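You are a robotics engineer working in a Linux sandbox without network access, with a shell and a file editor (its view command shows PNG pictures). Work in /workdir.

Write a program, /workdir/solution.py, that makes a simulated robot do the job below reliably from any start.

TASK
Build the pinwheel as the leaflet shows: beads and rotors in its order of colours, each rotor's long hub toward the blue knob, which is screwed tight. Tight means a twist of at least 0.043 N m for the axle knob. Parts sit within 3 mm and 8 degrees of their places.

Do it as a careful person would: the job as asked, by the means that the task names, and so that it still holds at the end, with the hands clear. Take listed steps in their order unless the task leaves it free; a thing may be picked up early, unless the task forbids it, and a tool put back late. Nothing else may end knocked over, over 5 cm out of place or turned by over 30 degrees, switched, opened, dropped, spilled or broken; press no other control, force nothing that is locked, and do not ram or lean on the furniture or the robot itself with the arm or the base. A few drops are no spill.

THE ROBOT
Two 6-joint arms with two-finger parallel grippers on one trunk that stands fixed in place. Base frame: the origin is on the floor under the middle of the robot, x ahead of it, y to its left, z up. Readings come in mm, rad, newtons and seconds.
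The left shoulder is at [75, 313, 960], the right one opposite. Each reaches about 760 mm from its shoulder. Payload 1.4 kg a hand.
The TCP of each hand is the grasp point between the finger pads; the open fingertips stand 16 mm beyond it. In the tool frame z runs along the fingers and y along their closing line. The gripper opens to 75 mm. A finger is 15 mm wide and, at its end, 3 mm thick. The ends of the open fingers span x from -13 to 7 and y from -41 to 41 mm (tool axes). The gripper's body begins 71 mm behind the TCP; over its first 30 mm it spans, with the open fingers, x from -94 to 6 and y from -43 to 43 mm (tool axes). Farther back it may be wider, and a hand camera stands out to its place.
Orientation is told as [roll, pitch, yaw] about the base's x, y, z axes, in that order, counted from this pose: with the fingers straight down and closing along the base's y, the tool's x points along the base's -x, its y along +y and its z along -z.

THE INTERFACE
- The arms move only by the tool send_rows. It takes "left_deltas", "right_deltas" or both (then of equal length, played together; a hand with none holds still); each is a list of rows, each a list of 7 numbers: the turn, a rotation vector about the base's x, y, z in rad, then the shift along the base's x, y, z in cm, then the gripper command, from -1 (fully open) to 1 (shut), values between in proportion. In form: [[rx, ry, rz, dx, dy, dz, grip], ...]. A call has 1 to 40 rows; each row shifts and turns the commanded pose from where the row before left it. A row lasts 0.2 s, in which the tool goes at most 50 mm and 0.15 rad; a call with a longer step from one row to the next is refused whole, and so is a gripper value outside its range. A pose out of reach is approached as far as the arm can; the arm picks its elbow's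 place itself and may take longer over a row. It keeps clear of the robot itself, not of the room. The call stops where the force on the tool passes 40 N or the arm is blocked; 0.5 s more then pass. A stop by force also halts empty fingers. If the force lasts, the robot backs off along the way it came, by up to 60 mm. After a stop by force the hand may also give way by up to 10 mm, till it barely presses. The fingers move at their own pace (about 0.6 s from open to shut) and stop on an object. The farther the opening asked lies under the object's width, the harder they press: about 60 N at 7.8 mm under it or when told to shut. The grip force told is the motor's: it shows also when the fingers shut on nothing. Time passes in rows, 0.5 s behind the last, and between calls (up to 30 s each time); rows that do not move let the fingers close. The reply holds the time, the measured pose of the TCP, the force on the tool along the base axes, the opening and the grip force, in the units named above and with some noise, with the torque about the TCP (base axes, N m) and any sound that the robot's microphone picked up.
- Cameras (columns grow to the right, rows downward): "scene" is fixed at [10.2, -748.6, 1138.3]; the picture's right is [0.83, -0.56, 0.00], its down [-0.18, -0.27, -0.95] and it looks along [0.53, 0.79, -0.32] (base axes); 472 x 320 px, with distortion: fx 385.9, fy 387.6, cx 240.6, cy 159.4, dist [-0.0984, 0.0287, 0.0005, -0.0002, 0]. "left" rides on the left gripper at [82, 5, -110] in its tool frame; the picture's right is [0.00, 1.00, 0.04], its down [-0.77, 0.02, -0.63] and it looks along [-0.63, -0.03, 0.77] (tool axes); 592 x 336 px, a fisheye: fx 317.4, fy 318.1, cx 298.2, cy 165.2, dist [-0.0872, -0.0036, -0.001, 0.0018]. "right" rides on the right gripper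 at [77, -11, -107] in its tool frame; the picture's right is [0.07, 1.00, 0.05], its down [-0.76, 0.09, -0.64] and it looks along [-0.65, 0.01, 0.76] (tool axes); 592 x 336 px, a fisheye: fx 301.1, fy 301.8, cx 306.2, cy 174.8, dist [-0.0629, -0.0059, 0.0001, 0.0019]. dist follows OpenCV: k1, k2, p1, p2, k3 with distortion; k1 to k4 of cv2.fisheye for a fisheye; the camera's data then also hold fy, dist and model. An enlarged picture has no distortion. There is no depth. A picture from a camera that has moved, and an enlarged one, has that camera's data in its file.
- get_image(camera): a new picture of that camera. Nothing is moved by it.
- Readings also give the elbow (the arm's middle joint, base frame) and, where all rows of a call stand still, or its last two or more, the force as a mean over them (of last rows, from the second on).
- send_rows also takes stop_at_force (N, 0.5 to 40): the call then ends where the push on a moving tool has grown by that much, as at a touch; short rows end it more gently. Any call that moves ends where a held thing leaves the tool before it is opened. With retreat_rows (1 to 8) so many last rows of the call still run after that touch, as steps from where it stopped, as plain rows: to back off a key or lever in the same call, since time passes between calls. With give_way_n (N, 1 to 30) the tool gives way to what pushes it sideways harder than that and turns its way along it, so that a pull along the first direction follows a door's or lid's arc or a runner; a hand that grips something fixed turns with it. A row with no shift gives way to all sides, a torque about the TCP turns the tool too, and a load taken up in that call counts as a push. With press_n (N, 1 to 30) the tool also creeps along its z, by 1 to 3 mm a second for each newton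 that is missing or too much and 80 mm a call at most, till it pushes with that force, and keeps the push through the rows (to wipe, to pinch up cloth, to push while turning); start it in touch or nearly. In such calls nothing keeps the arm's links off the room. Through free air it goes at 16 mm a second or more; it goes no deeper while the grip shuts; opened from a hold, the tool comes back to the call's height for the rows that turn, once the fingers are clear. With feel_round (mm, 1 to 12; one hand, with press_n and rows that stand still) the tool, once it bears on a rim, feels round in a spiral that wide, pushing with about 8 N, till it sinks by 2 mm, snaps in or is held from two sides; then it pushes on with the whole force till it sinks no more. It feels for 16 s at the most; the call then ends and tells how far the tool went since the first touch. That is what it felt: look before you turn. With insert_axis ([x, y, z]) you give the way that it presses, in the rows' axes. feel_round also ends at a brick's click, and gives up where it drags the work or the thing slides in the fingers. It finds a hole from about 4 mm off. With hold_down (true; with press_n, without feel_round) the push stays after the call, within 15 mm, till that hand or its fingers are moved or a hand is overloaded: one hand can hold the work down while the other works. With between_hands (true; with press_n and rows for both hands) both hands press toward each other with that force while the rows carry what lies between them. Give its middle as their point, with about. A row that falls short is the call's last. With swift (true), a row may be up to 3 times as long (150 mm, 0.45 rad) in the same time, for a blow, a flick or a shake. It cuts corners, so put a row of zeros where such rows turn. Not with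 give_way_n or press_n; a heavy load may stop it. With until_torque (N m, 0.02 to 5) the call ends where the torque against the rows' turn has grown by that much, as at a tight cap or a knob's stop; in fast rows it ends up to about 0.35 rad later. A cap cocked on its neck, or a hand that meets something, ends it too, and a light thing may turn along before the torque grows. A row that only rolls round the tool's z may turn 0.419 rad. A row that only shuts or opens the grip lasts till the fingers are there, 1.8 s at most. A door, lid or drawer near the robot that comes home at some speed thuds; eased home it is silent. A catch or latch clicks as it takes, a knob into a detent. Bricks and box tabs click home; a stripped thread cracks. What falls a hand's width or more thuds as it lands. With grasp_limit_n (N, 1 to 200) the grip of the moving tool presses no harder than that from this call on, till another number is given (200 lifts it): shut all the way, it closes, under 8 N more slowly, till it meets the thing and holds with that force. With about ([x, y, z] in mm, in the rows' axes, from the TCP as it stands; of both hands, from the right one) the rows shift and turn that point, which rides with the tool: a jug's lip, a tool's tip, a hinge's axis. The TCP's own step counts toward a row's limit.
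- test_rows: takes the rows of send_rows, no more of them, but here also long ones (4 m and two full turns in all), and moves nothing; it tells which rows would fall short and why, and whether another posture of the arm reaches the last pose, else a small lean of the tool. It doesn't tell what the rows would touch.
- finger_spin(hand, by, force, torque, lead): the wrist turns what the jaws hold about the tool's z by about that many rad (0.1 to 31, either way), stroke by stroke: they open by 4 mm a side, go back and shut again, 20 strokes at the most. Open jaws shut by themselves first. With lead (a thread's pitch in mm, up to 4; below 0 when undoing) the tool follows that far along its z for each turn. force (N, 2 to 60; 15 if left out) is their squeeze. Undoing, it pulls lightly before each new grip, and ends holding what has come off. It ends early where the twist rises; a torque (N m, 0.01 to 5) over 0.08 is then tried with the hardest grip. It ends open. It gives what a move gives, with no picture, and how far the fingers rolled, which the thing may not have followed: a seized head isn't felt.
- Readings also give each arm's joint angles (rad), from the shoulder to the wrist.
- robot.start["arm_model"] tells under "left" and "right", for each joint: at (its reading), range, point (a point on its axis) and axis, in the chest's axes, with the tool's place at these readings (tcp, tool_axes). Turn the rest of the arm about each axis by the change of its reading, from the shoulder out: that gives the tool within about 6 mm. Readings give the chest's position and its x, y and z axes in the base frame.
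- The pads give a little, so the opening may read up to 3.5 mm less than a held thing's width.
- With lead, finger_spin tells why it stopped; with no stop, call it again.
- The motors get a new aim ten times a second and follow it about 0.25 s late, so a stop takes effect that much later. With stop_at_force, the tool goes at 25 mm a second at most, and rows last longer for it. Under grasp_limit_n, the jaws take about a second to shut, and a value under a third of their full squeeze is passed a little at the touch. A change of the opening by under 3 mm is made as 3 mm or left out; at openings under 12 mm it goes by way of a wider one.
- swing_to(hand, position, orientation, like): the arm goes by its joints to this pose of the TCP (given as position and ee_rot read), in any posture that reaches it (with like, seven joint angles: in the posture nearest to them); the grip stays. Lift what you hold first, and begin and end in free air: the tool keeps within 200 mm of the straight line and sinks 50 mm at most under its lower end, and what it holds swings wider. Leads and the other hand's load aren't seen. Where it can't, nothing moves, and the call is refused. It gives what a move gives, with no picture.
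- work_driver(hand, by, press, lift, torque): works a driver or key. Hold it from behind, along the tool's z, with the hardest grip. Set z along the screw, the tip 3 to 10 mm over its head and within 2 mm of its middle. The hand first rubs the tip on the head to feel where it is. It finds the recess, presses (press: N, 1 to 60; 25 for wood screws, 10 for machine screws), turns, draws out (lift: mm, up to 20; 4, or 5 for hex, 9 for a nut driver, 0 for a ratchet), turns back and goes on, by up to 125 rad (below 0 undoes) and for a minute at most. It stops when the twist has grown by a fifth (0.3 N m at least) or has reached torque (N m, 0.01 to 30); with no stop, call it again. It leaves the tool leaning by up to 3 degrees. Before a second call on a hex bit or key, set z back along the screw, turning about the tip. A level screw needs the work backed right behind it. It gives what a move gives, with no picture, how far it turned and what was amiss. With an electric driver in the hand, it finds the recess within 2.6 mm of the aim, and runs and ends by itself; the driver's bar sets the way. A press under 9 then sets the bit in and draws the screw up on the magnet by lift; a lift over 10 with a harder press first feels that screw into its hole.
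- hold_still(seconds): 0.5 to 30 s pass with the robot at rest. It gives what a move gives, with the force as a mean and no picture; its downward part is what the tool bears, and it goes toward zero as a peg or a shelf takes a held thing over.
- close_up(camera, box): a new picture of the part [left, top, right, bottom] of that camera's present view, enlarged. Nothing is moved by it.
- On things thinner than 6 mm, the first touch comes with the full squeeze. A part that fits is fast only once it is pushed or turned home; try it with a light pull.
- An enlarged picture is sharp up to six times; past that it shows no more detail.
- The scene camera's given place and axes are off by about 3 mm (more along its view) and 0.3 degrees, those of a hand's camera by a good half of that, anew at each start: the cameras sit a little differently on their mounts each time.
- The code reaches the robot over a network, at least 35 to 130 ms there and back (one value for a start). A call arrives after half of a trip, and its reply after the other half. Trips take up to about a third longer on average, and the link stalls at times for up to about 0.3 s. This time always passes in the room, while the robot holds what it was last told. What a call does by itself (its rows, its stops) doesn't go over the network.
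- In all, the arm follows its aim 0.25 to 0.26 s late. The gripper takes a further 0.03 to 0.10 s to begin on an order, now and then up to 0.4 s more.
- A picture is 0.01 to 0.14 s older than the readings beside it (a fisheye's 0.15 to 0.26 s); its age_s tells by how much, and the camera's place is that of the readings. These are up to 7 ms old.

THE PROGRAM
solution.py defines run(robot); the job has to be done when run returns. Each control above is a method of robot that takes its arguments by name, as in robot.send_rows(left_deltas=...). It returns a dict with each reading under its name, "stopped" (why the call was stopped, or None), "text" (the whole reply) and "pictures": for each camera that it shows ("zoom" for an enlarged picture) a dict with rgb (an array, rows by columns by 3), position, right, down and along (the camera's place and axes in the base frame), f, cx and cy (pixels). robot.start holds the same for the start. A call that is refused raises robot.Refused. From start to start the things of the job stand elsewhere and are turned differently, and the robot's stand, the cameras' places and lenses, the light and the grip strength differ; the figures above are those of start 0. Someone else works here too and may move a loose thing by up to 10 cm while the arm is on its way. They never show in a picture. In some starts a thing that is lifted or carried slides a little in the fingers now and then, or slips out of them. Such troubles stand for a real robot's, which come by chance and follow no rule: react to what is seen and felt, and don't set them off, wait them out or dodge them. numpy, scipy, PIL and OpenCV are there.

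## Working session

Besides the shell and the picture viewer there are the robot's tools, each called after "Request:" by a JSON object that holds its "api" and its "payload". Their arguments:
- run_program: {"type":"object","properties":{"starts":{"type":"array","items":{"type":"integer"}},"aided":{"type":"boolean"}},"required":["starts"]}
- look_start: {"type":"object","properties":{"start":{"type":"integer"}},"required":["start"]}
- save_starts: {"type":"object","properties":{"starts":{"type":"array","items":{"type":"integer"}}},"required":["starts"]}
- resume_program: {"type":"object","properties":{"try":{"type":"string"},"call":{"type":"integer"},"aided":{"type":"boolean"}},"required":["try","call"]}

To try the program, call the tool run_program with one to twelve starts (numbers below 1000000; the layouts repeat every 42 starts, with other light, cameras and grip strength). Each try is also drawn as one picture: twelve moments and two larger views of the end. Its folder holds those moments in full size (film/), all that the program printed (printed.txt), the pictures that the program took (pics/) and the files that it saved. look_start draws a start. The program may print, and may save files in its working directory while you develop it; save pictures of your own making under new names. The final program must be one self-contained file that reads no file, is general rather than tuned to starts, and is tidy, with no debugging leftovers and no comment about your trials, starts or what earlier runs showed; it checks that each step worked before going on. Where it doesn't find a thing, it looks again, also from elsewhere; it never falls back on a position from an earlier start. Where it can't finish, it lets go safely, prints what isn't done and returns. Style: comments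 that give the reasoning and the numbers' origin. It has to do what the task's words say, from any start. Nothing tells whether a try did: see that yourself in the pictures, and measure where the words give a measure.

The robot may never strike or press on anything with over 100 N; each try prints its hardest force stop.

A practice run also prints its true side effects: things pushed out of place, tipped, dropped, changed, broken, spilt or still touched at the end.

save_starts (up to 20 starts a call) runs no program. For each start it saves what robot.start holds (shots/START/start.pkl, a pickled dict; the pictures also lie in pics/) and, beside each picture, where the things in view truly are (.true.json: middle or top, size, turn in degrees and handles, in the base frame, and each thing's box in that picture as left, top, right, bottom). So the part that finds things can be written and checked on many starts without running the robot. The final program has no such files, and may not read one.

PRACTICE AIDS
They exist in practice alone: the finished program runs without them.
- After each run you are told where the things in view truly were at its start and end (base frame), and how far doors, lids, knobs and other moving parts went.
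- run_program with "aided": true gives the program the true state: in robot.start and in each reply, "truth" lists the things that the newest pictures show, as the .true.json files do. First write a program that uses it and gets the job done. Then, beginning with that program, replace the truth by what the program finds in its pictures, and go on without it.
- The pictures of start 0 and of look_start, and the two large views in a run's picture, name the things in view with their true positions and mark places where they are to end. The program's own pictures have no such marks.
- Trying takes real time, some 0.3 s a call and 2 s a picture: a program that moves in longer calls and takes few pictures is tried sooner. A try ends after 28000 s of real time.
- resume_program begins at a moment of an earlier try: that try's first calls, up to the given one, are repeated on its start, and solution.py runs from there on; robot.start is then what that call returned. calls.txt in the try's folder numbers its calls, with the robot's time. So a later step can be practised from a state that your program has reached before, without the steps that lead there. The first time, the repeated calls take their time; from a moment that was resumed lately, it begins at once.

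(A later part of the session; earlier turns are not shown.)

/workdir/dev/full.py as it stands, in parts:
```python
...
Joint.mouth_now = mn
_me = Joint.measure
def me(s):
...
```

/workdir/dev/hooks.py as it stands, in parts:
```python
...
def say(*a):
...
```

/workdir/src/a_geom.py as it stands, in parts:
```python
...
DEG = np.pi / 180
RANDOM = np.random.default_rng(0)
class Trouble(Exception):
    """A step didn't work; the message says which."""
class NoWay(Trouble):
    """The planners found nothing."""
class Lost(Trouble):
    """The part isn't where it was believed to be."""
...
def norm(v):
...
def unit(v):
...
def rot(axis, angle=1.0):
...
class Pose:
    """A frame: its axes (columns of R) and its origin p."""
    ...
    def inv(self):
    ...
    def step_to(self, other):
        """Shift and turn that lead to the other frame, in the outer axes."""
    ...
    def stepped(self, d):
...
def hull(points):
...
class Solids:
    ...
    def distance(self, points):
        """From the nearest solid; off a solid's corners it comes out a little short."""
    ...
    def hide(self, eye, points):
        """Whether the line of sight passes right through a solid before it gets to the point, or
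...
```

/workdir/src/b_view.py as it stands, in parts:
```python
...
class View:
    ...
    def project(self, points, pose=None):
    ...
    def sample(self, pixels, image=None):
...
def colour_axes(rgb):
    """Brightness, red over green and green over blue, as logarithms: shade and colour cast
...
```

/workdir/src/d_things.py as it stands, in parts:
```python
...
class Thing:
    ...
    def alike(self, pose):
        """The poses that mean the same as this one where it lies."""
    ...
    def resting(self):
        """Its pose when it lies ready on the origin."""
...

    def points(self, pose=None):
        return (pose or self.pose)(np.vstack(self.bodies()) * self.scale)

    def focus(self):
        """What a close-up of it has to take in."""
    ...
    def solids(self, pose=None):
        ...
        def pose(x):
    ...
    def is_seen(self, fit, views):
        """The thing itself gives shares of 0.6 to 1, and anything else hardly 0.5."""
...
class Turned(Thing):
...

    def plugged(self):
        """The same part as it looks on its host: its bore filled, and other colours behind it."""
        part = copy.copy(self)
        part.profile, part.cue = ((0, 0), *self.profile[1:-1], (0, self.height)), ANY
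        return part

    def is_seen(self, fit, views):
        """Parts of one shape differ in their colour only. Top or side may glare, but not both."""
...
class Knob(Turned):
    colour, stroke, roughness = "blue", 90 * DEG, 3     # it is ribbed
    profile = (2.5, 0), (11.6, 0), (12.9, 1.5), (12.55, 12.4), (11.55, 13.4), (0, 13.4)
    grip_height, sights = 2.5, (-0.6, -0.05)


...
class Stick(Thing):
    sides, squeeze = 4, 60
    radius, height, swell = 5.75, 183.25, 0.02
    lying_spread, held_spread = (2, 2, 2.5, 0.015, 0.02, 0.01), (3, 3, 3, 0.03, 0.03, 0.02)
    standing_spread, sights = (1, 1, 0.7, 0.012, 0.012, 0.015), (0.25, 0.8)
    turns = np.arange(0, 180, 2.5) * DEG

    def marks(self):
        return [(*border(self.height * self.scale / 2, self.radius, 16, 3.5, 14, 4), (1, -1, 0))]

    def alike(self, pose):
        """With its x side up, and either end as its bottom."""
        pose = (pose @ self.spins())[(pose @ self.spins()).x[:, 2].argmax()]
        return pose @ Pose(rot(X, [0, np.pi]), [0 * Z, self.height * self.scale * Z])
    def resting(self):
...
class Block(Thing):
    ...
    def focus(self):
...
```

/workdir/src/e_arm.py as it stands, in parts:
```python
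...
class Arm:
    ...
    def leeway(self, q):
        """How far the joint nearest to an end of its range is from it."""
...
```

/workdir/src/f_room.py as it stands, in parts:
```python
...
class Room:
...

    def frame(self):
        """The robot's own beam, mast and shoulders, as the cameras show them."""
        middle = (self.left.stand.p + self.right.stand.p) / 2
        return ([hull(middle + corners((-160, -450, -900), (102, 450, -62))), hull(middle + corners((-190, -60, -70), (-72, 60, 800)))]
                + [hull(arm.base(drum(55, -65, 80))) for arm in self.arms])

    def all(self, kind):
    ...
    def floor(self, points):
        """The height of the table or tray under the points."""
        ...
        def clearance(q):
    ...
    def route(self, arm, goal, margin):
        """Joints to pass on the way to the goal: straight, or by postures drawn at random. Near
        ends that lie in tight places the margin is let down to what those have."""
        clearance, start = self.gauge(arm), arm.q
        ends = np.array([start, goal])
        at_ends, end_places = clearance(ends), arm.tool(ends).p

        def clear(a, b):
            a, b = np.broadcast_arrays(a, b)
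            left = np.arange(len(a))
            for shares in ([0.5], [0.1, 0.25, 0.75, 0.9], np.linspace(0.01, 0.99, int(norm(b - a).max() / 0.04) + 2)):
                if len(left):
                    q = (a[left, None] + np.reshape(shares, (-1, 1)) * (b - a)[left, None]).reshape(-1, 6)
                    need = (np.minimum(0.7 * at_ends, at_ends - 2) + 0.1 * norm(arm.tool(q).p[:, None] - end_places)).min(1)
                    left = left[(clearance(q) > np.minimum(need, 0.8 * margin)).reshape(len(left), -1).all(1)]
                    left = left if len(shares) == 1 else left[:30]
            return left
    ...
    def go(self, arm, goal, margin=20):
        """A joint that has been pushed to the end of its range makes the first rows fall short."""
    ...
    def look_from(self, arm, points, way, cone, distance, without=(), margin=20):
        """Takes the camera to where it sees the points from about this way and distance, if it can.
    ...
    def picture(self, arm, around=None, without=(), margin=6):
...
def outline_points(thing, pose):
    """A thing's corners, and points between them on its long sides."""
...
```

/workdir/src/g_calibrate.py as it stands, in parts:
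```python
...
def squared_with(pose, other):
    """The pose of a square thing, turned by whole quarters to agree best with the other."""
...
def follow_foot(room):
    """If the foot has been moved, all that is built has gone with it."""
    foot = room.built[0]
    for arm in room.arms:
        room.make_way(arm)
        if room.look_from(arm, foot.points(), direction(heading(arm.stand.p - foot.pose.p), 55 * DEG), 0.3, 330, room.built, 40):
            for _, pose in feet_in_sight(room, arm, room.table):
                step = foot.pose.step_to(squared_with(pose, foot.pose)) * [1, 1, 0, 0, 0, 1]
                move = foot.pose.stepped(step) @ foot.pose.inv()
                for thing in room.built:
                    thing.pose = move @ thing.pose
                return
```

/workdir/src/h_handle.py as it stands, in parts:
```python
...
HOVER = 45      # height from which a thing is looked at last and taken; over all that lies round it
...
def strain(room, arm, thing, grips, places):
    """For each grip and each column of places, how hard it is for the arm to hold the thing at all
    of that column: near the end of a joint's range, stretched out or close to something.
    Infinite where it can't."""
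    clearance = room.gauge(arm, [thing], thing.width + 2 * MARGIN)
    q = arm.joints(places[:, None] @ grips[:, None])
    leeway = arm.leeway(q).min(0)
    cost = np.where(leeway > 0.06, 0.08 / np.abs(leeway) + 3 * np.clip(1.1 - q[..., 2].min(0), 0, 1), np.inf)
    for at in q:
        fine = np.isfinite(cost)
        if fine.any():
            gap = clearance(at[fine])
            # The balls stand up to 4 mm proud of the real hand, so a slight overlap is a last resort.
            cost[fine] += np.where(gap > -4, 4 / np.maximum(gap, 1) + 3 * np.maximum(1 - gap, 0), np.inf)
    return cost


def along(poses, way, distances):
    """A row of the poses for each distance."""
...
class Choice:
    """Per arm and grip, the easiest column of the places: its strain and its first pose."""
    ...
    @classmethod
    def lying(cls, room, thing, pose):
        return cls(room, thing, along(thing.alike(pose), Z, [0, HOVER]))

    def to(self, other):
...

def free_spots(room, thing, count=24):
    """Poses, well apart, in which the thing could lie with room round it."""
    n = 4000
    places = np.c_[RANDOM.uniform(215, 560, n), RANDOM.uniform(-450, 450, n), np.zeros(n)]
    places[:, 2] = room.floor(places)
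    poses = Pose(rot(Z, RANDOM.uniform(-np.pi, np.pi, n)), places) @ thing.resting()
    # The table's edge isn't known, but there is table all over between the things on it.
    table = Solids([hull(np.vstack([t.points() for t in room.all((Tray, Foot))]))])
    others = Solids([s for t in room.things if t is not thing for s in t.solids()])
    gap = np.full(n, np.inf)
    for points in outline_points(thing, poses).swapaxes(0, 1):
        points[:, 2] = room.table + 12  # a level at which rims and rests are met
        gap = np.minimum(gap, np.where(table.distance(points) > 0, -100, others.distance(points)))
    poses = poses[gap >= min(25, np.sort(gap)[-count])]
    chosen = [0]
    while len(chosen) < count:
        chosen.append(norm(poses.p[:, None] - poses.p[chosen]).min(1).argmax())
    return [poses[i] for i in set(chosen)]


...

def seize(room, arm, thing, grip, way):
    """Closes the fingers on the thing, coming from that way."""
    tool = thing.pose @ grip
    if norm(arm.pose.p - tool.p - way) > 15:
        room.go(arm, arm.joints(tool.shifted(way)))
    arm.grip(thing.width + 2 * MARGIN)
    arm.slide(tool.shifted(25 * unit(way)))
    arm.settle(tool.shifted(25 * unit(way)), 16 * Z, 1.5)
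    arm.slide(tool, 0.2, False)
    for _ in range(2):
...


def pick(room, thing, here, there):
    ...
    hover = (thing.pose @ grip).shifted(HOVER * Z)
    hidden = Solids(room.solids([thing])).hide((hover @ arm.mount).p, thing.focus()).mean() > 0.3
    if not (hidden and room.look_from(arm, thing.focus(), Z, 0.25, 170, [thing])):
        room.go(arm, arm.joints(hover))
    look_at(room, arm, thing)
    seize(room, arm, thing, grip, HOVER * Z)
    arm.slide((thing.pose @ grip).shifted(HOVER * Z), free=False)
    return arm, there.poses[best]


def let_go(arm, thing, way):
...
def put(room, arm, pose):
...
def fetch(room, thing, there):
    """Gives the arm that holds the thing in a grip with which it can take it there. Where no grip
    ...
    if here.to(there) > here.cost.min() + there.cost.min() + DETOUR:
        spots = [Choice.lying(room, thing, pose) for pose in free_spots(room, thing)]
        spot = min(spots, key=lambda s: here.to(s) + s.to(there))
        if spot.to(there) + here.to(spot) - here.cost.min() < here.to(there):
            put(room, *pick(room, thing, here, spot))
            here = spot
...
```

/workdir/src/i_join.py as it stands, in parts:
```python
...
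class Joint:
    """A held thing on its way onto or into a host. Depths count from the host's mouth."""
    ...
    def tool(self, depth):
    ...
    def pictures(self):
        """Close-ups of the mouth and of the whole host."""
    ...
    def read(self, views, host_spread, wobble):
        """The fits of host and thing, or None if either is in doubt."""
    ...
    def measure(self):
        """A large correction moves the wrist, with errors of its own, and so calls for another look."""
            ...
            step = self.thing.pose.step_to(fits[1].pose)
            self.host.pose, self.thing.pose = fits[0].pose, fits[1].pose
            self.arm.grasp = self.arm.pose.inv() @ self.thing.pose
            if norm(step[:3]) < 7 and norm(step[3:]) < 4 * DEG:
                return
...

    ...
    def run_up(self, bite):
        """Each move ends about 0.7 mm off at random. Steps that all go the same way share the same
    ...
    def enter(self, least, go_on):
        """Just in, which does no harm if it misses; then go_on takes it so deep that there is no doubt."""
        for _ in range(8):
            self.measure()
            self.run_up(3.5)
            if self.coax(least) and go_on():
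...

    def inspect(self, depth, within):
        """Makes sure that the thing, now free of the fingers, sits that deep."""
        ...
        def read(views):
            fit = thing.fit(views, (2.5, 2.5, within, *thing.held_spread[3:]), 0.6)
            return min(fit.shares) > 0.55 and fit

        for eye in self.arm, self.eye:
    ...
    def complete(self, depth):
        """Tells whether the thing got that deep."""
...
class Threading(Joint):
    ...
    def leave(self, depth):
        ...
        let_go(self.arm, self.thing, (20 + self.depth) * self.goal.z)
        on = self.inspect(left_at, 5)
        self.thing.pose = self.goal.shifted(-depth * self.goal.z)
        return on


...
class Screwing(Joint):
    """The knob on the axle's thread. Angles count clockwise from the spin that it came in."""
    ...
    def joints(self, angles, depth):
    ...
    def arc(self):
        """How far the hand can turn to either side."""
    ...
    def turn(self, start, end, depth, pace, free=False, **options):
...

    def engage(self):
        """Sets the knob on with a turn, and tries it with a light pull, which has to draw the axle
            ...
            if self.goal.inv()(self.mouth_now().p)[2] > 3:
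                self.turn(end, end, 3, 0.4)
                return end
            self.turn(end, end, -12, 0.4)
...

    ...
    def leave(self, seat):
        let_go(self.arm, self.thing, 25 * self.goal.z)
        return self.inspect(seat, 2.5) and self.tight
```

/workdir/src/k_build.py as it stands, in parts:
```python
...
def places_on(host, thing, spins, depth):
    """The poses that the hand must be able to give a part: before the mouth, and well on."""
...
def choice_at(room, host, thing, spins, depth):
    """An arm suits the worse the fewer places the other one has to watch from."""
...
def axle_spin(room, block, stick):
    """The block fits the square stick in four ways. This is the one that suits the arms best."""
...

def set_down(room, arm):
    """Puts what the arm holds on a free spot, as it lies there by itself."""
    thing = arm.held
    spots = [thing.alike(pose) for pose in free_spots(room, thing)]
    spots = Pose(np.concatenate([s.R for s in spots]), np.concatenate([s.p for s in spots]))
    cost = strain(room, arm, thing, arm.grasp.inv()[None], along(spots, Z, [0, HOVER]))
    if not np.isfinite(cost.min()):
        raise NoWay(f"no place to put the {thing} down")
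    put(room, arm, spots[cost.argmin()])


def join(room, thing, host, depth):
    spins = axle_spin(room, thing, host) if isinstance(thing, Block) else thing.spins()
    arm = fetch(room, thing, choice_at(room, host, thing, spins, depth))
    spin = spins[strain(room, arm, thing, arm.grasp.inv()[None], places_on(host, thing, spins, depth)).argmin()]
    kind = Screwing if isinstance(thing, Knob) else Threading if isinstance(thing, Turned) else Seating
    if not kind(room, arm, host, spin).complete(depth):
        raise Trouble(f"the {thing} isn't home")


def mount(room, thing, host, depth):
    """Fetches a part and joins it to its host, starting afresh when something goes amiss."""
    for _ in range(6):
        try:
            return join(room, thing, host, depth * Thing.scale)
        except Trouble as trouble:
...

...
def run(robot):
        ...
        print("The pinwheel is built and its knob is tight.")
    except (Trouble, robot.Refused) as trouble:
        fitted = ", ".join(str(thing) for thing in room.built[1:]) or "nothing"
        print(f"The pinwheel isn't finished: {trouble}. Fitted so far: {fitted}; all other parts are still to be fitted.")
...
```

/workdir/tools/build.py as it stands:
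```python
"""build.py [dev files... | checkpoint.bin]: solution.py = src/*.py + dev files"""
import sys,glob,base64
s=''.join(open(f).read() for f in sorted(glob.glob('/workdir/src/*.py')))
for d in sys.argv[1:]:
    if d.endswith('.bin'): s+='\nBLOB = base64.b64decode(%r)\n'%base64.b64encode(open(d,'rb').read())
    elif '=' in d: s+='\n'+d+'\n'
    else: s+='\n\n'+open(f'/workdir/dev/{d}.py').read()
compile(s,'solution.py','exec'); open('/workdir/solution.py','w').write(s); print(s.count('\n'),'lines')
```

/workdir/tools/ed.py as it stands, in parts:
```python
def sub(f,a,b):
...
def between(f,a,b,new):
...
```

```bash
cd /workdir && cat > /tmp/e.py <<'E'
exec(open('tools/ed.py').read())
f='src/d_things.py'
sub(f,'''    lying_spread, held_spread = (2, 2, 2.5, 0.015, 0.02, 0.01), (3, 3, 3, 0.03, 0.03, 0.02)
    standing_spread, sights = (1, 1, 0.7, 0.012, 0.012, 0.015), (0.25, 0.8)
''','''    # Its rounded edges show its roll only to 3 degrees; the pads and the hole set it better than that.
    lying_spread, held_spread = (2, 2, 2.5, 0.015, 0.02, 0), (3, 3, 3, 0.03, 0.03, 0)
    standing_spread, sights = (1, 1, 0.7, 0.012, 0.012, 0), (0.25, 0.8)
''')
sub(f,"grip_height, sights = 2.5, (-0.6, -0.05)","grip_height, sights = 2.5, (-0.42, -0.02)")
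sub(f,'''    def points(self, pose=None):
''','''    def plugged(self):
        """The same part as it looks on its host."""
        return self

    def points(self, pose=None):
''')
sub(f,'''        """The same part as it looks on its host: its bore filled, and other colours behind it."""
''','''        """Its bore is filled, and other colours are behind it."""
''')
f='src/f_room.py'
sub(f,'''        at_ends, end_places = clearance(ends), arm.tool(ends).p
''','''        at_ends, end_places = clearance(ends), arm.tool(ends).p
        if arm.leeway(goal) < 0 or at_ends[1] < -8:
            raise NoWay(f"the {arm.side} arm can't take that pose")
''')
sub(f,'''    def frame(self):''','''    def move_built(self, part, pose):
        """Gives a part of the pinwheel its new pose; the parts that came after it go along."""
        move = pose @ part.pose.inv()
        for thing in self.built[self.built.index(part):]:
            thing.pose = move @ thing.pose

    def frame(self):''')
sub('src/g_calibrate.py','''                step = foot.pose.step_to(squared_with(pose, foot.pose)) * [1, 1, 0, 0, 0, 1]
                move = foot.pose.stepped(step) @ foot.pose.inv()
                for thing in room.built:
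                    thing.pose = move @ thing.pose
                return
''','''                step = foot.pose.step_to(squared_with(pose, foot.pose)) * [1, 1, 0, 0, 0, 1]
                return room.move_built(foot, foot.pose.stepped(step))
''')
f='src/h_handle.py'
sub(f,"np.where(leeway > 0.06, 0.08 / np.abs(leeway) + ","np.where(leeway > 0.03, 0.02 / leeway ** 2 + ")
between(f,'def free_spots(','def seize(','''def free_spots(room, thing):
    """Poses all over the table in which the thing could lie, each the roomiest for 60 mm round,
    and what speaks against each."""
    n = 6000
    places = np.c_[RANDOM.uniform(215, 560, n), RANDOM.uniform(-450, 450, n), np.zeros(n)]
    places[:, 2] = room.floor(places)
    poses = Pose(rot(Z, RANDOM.uniform(-np.pi, np.pi, n)), places) @ thing.resting()
    # The table's edge isn't known, but there is table all over between the things on it.
    table = Solids([hull(np.vstack([t.points() * [1, 1, 0] + z * Z for t in room.all((Tray, Foot)) for z in (0, 2000)]))])
    poses = poses[table.distance(poses(thing.pose.inv()(thing.focus()))).max(1) < -10]
    others = Solids([s for t in room.things if t is not thing for s in t.solids()])
    points = outline_points(thing, poses)
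    points[..., 2] = room.table + 8     # a level at which rims and rests are met
    gap, spots = others.distance(points).min(1), []
    while gap.max() > 6:
        i = gap.argmax()
        spots.append((poses[i], max(25 - gap[i], 0) / 10))
        gap[norm(poses.p - poses.p[i]) < 60] = 0
    return spots


def look_at(room, arm, thing, wider=1):
    """Corrects the thing's pose by a close-up from where the camera is, if that shows it."""
    views = [room.picture(arm, thing.focus(), [thing], 18 * wider)]
    fit = thing.fit(views, np.multiply(thing.lying_spread, [wider, wider, 1, 1, 1, wider]))
    if thing.is_seen(fit, views):
        thing.pose = fit.pose
        return True
    return False


''')
between(f,'''    hidden = Solids(room.solids([thing]))''','''    seize(room, arm, thing, grip, HOVER * Z)''','''    hidden = Solids(room.solids([thing])).hide((hover @ arm.mount).p, thing.focus()).mean() > 0.3
    for from_above, wider in (hidden, 1), (True, 2.5):
        if not (from_above and room.look_from(arm, thing.focus(), Z, 0.25, 170, [thing])):
            room.go(arm, arm.joints(hover))
        if look_at(room, arm, thing, wider):
            break
    else:
        raise Lost(f"the {thing} isn't where it was")
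''')
sub(f,'''    def lying(cls, room, thing, pose):
        return cls(room, thing, along(thing.alike(pose), Z, [0, HOVER]))
''','''    def lying(cls, room, thing, pose, drawback=0.0):
        choice = cls(room, thing, along(thing.alike(pose), Z, [0, HOVER]))
        choice.cost += drawback
        return choice
''')
sub(f,'''        spots = [Choice.lying(room, thing, pose) for pose in free_spots(room, thing)]
        spot = min(spots, key=lambda s: here.to(s) + s.to(there))
        if spot.to(there) + here.to(spot) - here.cost.min() < here.to(there):
''','''        spots = [Choice.lying(room, thing, *spot) for spot in free_spots(room, thing)]
        spot = min(spots, key=lambda s: here.to(s) + s.to(there), default=here)
        if spot.to(there) + here.to(spot) - here.cost.min() < here.to(there) - 0.5:
''')
f='src/i_join.py'
sub(f,'''            self.host.pose, self.thing.pose = fits[0].pose, fits[1].pose
            self.arm.grasp = self.arm.pose.inv() @ self.thing.pose
''','''            self.room.move_built(self.host, fits[0].pose)
            self.thing.pose = fits[1].pose
            self.arm.grasp = self.arm.pose.inv() @ self.thing.pose
            if self.arm.leeway(self.arm.joints(self.tool(np.array([-10, 15])))).min() < 0:
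                raise Trouble(f"the {self.thing} has turned too far in the fingers")
''')
sub(f,'''        for _ in range(8):
            self.measure()
            self.run_up(3.5)''','''        for _ in range(10):
            self.measure()
            self.run_up(3.5)''')
sub(f,'''            fit = thing.fit(views, (2.5, 2.5, within, *thing.held_spread[3:]), 0.6)
            return min(fit.shares) > 0.55 and fit
''','''            fit = thing.plugged().fit(views, (2.5, 2.5, within, *thing.held_spread[3:]), 0.6)
            return thing.is_seen(fit, views) and fit
''')
sub(f,'''        on = self.inspect(left_at, 5)
''','''        on = self.inspect(left_at, 5)
        self.host.bare = max(self.depth / Thing.scale - self.thing.height, 13)
''')
between(f,'''    def engage(self):''','''                self.turn(end, end, 3, 0.4)
                return end''','''    def drawn_along(self, before):
        """How far the last spacer and hub have come toward the knob since that picture."""
        after, axis = self.pictures()[0], self.goal.z
        plane = np.array([axis, unit(np.cross(axis, self.goal.p - after.pose.p))])
        patch = self.goal.p + np.mgrid[-28:-7, -9:10].reshape(2, -1).T @ plane
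        shifts = np.mgrid[-8:14:0.5, -6:6.5:0.5].reshape(2, -1).T
        moved = patch + (shifts @ plane)[:, None]
        change = colour_axes(after.sample(after.project(moved))) - colour_axes(before.sample(before.project(patch)))
        return shifts[norm(change[..., 1:]).mean(1).argmin(), 0]

    def engage(self):
        """Sets the knob on with a turn, and tries it with a light pull, which has to draw the axle
        along by some 6 mm. Gives the angle that it is left at."""
        for _ in range(12):
            self.measure()
            before = self.pictures()[0]
            self.run_up(3)
            end = min(self.arc()[1], 60 * DEG)
            self.turn(0, end, 3, 0.4)
            self.turn(end, end, -5, 0.4)
            if self.drawn_along(before) > 3:
''')
sub(f,"return self.inspect(seat, 2.5) and self.tight","return self.inspect(seat, 5) and self.tight    # the strokes drag the pinwheel by up to 3 mm")
f='src/k_build.py'
between(f,'def set_down(','def mount(','''def set_down(room, arm):
    """Puts what the arm holds on a free spot, as it lies there by itself."""
    thing, best = arm.held, (np.inf, None)
    for spot, drawback in free_spots(room, thing):
        poses = thing.alike(spot)
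        cost = drawback + strain(room, arm, thing, arm.grasp.inv()[None], along(poses, Z, [0, HOVER]))[0]
        best = min(best, (cost.min(), poses[cost.argmin()]), key=lambda pair: pair[0])
    if not np.isfinite(best[0]):
        raise NoWay(f"no place to put the {thing} down")
    put(room, arm, best[1])


def join(room, thing, host, depth):
    spins = axle_spin(room, thing, host) if isinstance(thing, Block) else thing.spins()
    arm = fetch(room, thing, choice_at(room, host, thing, spins, depth))
    cost = strain(room, arm, thing, arm.grasp.inv()[None], places_on(host, thing, spins, depth))
    if not np.isfinite(cost.min()):
        raise NoWay(f"the {thing} can't be fitted in the grip that it is in")
    kind = Screwing if isinstance(thing, Knob) else Threading if isinstance(thing, Turned) else Seating
    if not kind(room, arm, host, spins[cost.argmin()]).complete(depth):
        raise Trouble(f"the {thing} isn't home")


''')
sub(f,"    for _ in range(6):\n        try:\n            return join","    for _ in range(8):\n        try:\n            return join")
sub(f,'''    except (Trouble, robot.Refused) as trouble:
        fitted''','''    except Exception as trouble:    # whatever it is, the hands still have to come clear
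        fitted''')
sub('dev/full.py','''_me = Joint.measure''','''_da = Screwing.drawn_along
def da(s, b): r = _da(s, b); say('  drawn', r); return r
Screwing.drawn_along = da
_me = Joint.measure''')
E
python /tmp/e.py; cat tools/dry.py; cat tools/dryall.sh; nproc
```

```text
"""kinematic dry run of the planners"""
exec(open('/workdir/tools/lib.py').read())
import traceback
def layout(n, seed=0):
    T=[]
    for c in ('scene','left','right'):
        j=json.load(open(f'/workdir/shots/{n}/pics/000_{c}.true.json'))
        for t in (j if isinstance(j,list) else j['things']):
            if not any(t['name']==o['name'] and norm(np.subtract(t['centre'],o['centre']))<8 for o in T): T.append(t)
    for f in glob.glob(f'/workdir/runs/0[34]*_start{n}/log.pkl'):
        L=pickle.load(open(f,'rb'))
        for v in L.get('views',[]):
            for t in v.get('truth') or []:
                if sum(t['name']==o['name'] for o in T)<{'large bead':3,'pinwheel rotor':3,'axle spacer':2}.get(t['name'],1) and not any(t['name']==o['name'] and norm(np.subtract(t['centre'],o['centre']))<8 for o in T): T.append(t)
    room=Room(Fake(n)); Thing.scale=1.0
    f=[t for t in T if t['name']=='pinwheel foot'][0]
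    foot=Foot(Pose(rot(Z,f['yaw']*DEG),[*f['centre'][:2],f['foot_top_z'][1]])); room.table=foot.pose.p[2]-Foot.height
    room.built=[foot]; room.things=[foot]+truth_things(room,foot,T)
    if not room.all(Leaflet):
        a,b=room.all(Tray); d=unit((a.pose.p-b.pose.p)*np.sign(a.pose.p[1]-b.pose.p[1])); R=rot(Z,heading(d)-np.pi/2)
        room.things.append(Leaflet(Pose(R,[*foot.pose.p[:2],room.table])@Pose(p=(175,20,0))))
    for b,c in zip(room.all(Bead),('green','white','orange')): b.colour=c
    if seed:
        r=np.random.default_rng(seed*100+n); mid=Pose(p=foot.pose.p*[1,1,0])
        to=np.array([r.uniform(380,600),r.uniform(-165,95),0])
        M=Pose(rot(Z,r.uniform(-6,6)*DEG),mid.p+0.6*(to-mid.p))@mid.inv()
        for t in room.things: t.pose=M@t.pose
        foot.pose=foot.pose@Pose(rot(Z,r.uniform(0,np.pi/2)))
        for a in room.arms: a.set_errors(r.normal(size=17)*Calibration.ARM*0.8)
    return room
LOG=[]
def _send(self,aims,**o):
    self.read=self.aim=np.clip(aims[-1],LOW,HIGH); self.bias=0*self.bias
    self.width=self.opening if self.opening>0 else NEXT[0].width-1
    self.moment=-0.2*self.pose.z
    if self.held: self.held.pose=self.pose@self.grasp
    if 'until_torque' in o: return 'torque'
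Arm.send=_send; LAG*=0; PLAY*=0
Seating.push=lambda s,depth,most: s.arm.slide(s.tool(depth)) or True
NEXT=[None]; _pick=pick
def pick(room,thing,a,b):
    NEXT[0]=thing; r=_pick(room,thing,a,b); LOG.append('%s%.1f'%(r[0].side[0],a.to(b))); return r
class FV:
    screens=[]
    def amended(s,*a): return s
def _picture(self,around=None,margin=6):
    v=FV(); v.screens=[]; v.pose=self.pose@self.mount; return v
Arm.picture=_picture
class FF: pass
def _fit(self,views,spread,wobble=0.0,**k):
    f=FF(); f.pose=self.pose; f.share=1; f.shares=[1]*len(views); f.shifts=[np.zeros(3)]*len(views); f.x=np.zeros(9); f.spread=np.zeros(9); f.views=views; return f
Thing.fit=_fit; Turned.is_seen=Thing.is_seen
def _engage(self):
    self.measure(); self.run_up(3); a=self.arc(); LOG.append('arc %d %d'%(a[0]/DEG,a[1]/DEG)); return 0.0
Screwing.engage=_engage
def steps_of(room):
    foot, stick, block, knob = (room.all(kind)[0] for kind in (Foot, Stick, Block, Knob))
    beads=room.all(Bead); rotors=sorted(room.all(Rotor),key=lambda r:-r.span); first,last=room.all(Spacer)
    steps = [(stick, foot, STICK_DEPTH)]+[(bead, stick, Stick.height - STICK_DEPTH - i * Bead.height) for i, bead in enumerate(beads)]+[(block, stick, BLOCK_DEPTH)]
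    depth = SHAFT
    for thing in first, *rotors, last:
        steps += [(thing, block, depth)]; depth -= thing.height
    return steps + [(knob, block, KNOB_DEPTH)]
_r=Room.route
def _route(self,arm,goal,margin):
    try: return _r(self,arm,goal,margin)
    except NoWay:
        w=[f.name for f in traceback.extract_stack()][-5:-1]
        if 'go_to_first' in w: LOG.append('x')
        else: print('NOWAY',w,arm.side,(arm.q/DEG).round(),(goal/DEG).round(),self.gauge(arm)(np.array([arm.q,goal])).round(),'other',(self.other(arm).q/DEG).round())
        raise
Room.route=_route
def find_again(room,thing): LOG.append('AGAIN')
def feet_in_sight(*a): return []
def dry(n,seed=0,verbose=False):
    RANDOM.bit_generator.state=np.random.default_rng(seed).bit_generator.state; room=layout(n,seed); LOG.clear(); t0=time.time()
    try:
        room.unknown=[room.layer(35)]
        for a in room.arms: a.rest[0]=a.outward * np.clip((room.elbow_room(a) - 420) / 330, 0, 0.3); a.read=a.aim=a.rest.copy()
        for thing,host,depth in steps_of(room):
            LOG.append('|'+str(thing).split()[1][:3])
            mount(room,thing,host,depth); room.built.append(thing)
        room.rest(); r='ok'
    except Trouble as e:
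        r='FAIL %s'%e
        if verbose: traceback.print_exc()
    print(n,seed,room.things[0].pose.p[:2].round(),r,'%ds'%(time.time()-t0),' '.join(LOG),flush=True); return room
if __name__=='__main__' and len(sys.argv)>1 and sys.argv[0].endswith('dry.py'):
    for a in sys.argv[1:]: dry(*map(int,a.split(':')))
export OMP_NUM_THREADS=1 OPENBLAS_NUM_THREADS=1
cd /workdir; s=$1
python tools/dry.py $(for i in 0 1 2 3 4 5 6 7 8 9; do echo $i:$s; done) > /tmp/a.txt 2>&1 & python tools/dry.py $(for i in 10 11 12 13 14 15 16 17 18 19; do echo $i:$s; done) > /tmp/b.txt 2>&1; wait; cat /tmp/a.txt /tmp/b.txt > /tmp/dry$s.txt
2
```

```bash
cd /workdir && sed -i 's/depth = SHAFT/depth = Block.shaft/' tools/dry.py && bash tools/dryall.sh 0; cut -c1-330 /tmp/dry0.txt
```

```text
0 0 [577.  -6.] ok 31s |sti l1.7 l1.8 |bea l4.4 |bea l3.9 |bea l3.8 |blo l1.2 r3.6 |spa l1.3 r3.2 |rot r3.2 |rot r3.4 |rot r3.0 |spa l3.7 r4.3 |kno r3.2 arc -65 115
1 0 [411. -30.] ok 28s |sti l1.8 |bea l2.2 |bea l2.4 |bea l2.9 |blo r3.0 |spa l11.5 r4.1 |rot r2.7 |rot r2.8 |rot r2.7 |spa r1.4 r4.0 |kno r3.3 arc -55 105
2 0 [418. -98.] ok 29s |sti r1.8 |bea l3.1 |bea l2.8 |bea r2.3 |blo r3.2 |spa r12.8 r2.8 |rot r2.5 |rot r2.3 |rot r2.3 |spa r5.4 |kno r1.3 r3.2 arc -10 95
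3 0 [527. -79.] ok 27s |sti r2.4 |bea l2.9 |bea l2.8 |bea l3.0 |blo l1.1 r2.8 |spa l4.8 |rot r2.8 |rot r2.4 |rot r2.5 |spa r4.6 |kno r3.5 arc -40 115
4 0 [524.  51.] ok 32s |sti l2.8 |bea l2.7 |bea l2.5 |bea l2.3 |blo l0.9 r3.3 |spa l1.3 r2.8 |rot r3.4 |rot r2.1 |rot r2.3 |spa l1.2 r4.0 |kno r4.3 arc -14 115
5 0 [485.  85.] ok 33s |sti l3.2 |bea l2.2 |bea l2.5 |bea l2.3 |blo l0.9 r3.2 |spa l1.1 r2.8 |rot r2.7 |rot r2.2 |rot r2.1 |spa r6.1 |kno r3.4 r2.6 arc -40 115
6 0 [ 553. -158.] ok 28s |sti r1.9 r1.7 |bea l1.6 r2.3 |bea l1.1 r2.5 |bea l1.0 r2.3 |blo r3.1 |spa r5.0 |rot r3.4 |rot r3.3 |rot r3.6 |spa r5.0 |kno r3.6 arc -14 115
7 0 [587. -46.] ok 30s |sti l3.4 |bea l4.6 |bea l4.2 |bea r3.1 |blo l10.0 |spa l2.9 |rot r0.8 l2.4 |rot r0.7 l2.5 |rot l4.0 |spa l6.7 |kno r1.2 l2.6 arc -40 115
8 0 [ 571. -159.] ok 29s |sti r1.8 r1.7 |bea r4.1 |bea l1.0 r2.8 |bea l0.9 r2.8 |blo r3.4 |spa r3.1 |rot r2.6 |rot r2.4 |rot r2.4 |spa r4.2 |kno r3.0 arc -14 115
9 0 [560. -10.] ok 32s |sti l2.3 |bea l3.6 |bea l3.7 |bea l3.5 |blo l0.9 r2.9 |spa l1.1 r3.1 |rot r2.8 |rot r2.6 |rot r2.7 |spa l6.9 r4.3 |kno r2.9 arc -20 115
10 0 [465. -66.] ok 36s |sti l1.8 |bea l2.8 |bea l2.6 |bea l2.7 |blo l2.6 |spa l3.0 |rot r0.7 l2.4 |rot r0.6 l2.3 |rot r0.7 l2.3 |spa l4.3 |kno r1.5 l2.6 arc -20 115
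11 0 [ 475. -106.] ok 25s |sti l3.3 |bea l5.7 |bea l2.8 |bea r2.3 |blo l1.0 r2.7 |spa r3.8 |rot r2.3 |rot r2.3 |rot r2.7 |spa r4.9 |kno r3.1 arc -29 95
12 0 [ 379. -117.] ok 29s |sti r1.8 |bea l2.5 |bea l2.7 |bea l2.7 |blo r3.8 |spa l2.9 |rot r2.4 l3.9 |rot r1.4 l2.9 |rot r0.8 l2.4 |spa l4.3 |kno r1.1 l2.8 arc -59 100
13 0 [459. -72.] ok 29s |sti l2.1 |bea l3.3 |bea l2.9 |bea l3.6 |blo l2.9 |spa r3.9 |rot r2.9 |rot r3.0 |rot r3.0 |spa r8.3 |kno r5.0 arc 0 85
14 0 [399. -72.] ok 26s |sti r1.6 |bea l2.3 |bea l2.5 |bea l2.4 |blo r3.0 |spa l1.1 r3.7 |rot r2.7 |rot r2.5 |rot r2.6 |spa r5.2 |kno r4.4 arc -10 95
15 0 [ 451. -118.] ok 27s |sti r2.5 |bea l2.7 |bea l2.8 |bea l2.9 |blo r2.6 |spa l4.6 |rot r3.1 |rot r2.9 |rot r2.9 |spa l5.3 |kno r1.4 r3.1 arc -29 115
16 0 [478.  -0.] ok 29s |sti l1.6 |bea l2.3 |bea l2.3 |bea l2.3 |blo l0.9 r3.7 |spa l1.1 r3.0 |rot r2.4 |rot r2.3 |rot r2.3 |spa r4.7 |kno r4.4 arc -25 110
17 0 [503.  67.] ok 27s |sti l2.8 |bea l2.3 |bea l2.5 |bea l2.5 |blo l3.2 |spa r5.0 |rot r2.5 |rot r2.3 |rot r2.4 |spa l1.1 r4.1 |kno r6.0 arc 0 100
18 0 [512.  55.] ok 29s |sti l2.2 |bea l2.3 |bea l2.4 |bea l2.5 |blo l2.0 r7.5 |spa r4.0 |rot r2.8 |rot r2.3 |rot r2.3 |spa r4.9 |kno r1.3 r2.7 arc -85 115
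19 0 [461.  12.] ok 33s |sti l2.6 |bea l2.5 |bea l2.6 |bea l2.3 |blo l1.0 r2.5 |spa l1.1 r2.8 |rot r2.2 |rot r2.1 |rot r2.2 |spa r5.7 |kno r3.4 arc -40 110
```

```bash
cd /workdir && python tools/build.py hooks full
```

```text
2318 lines
```

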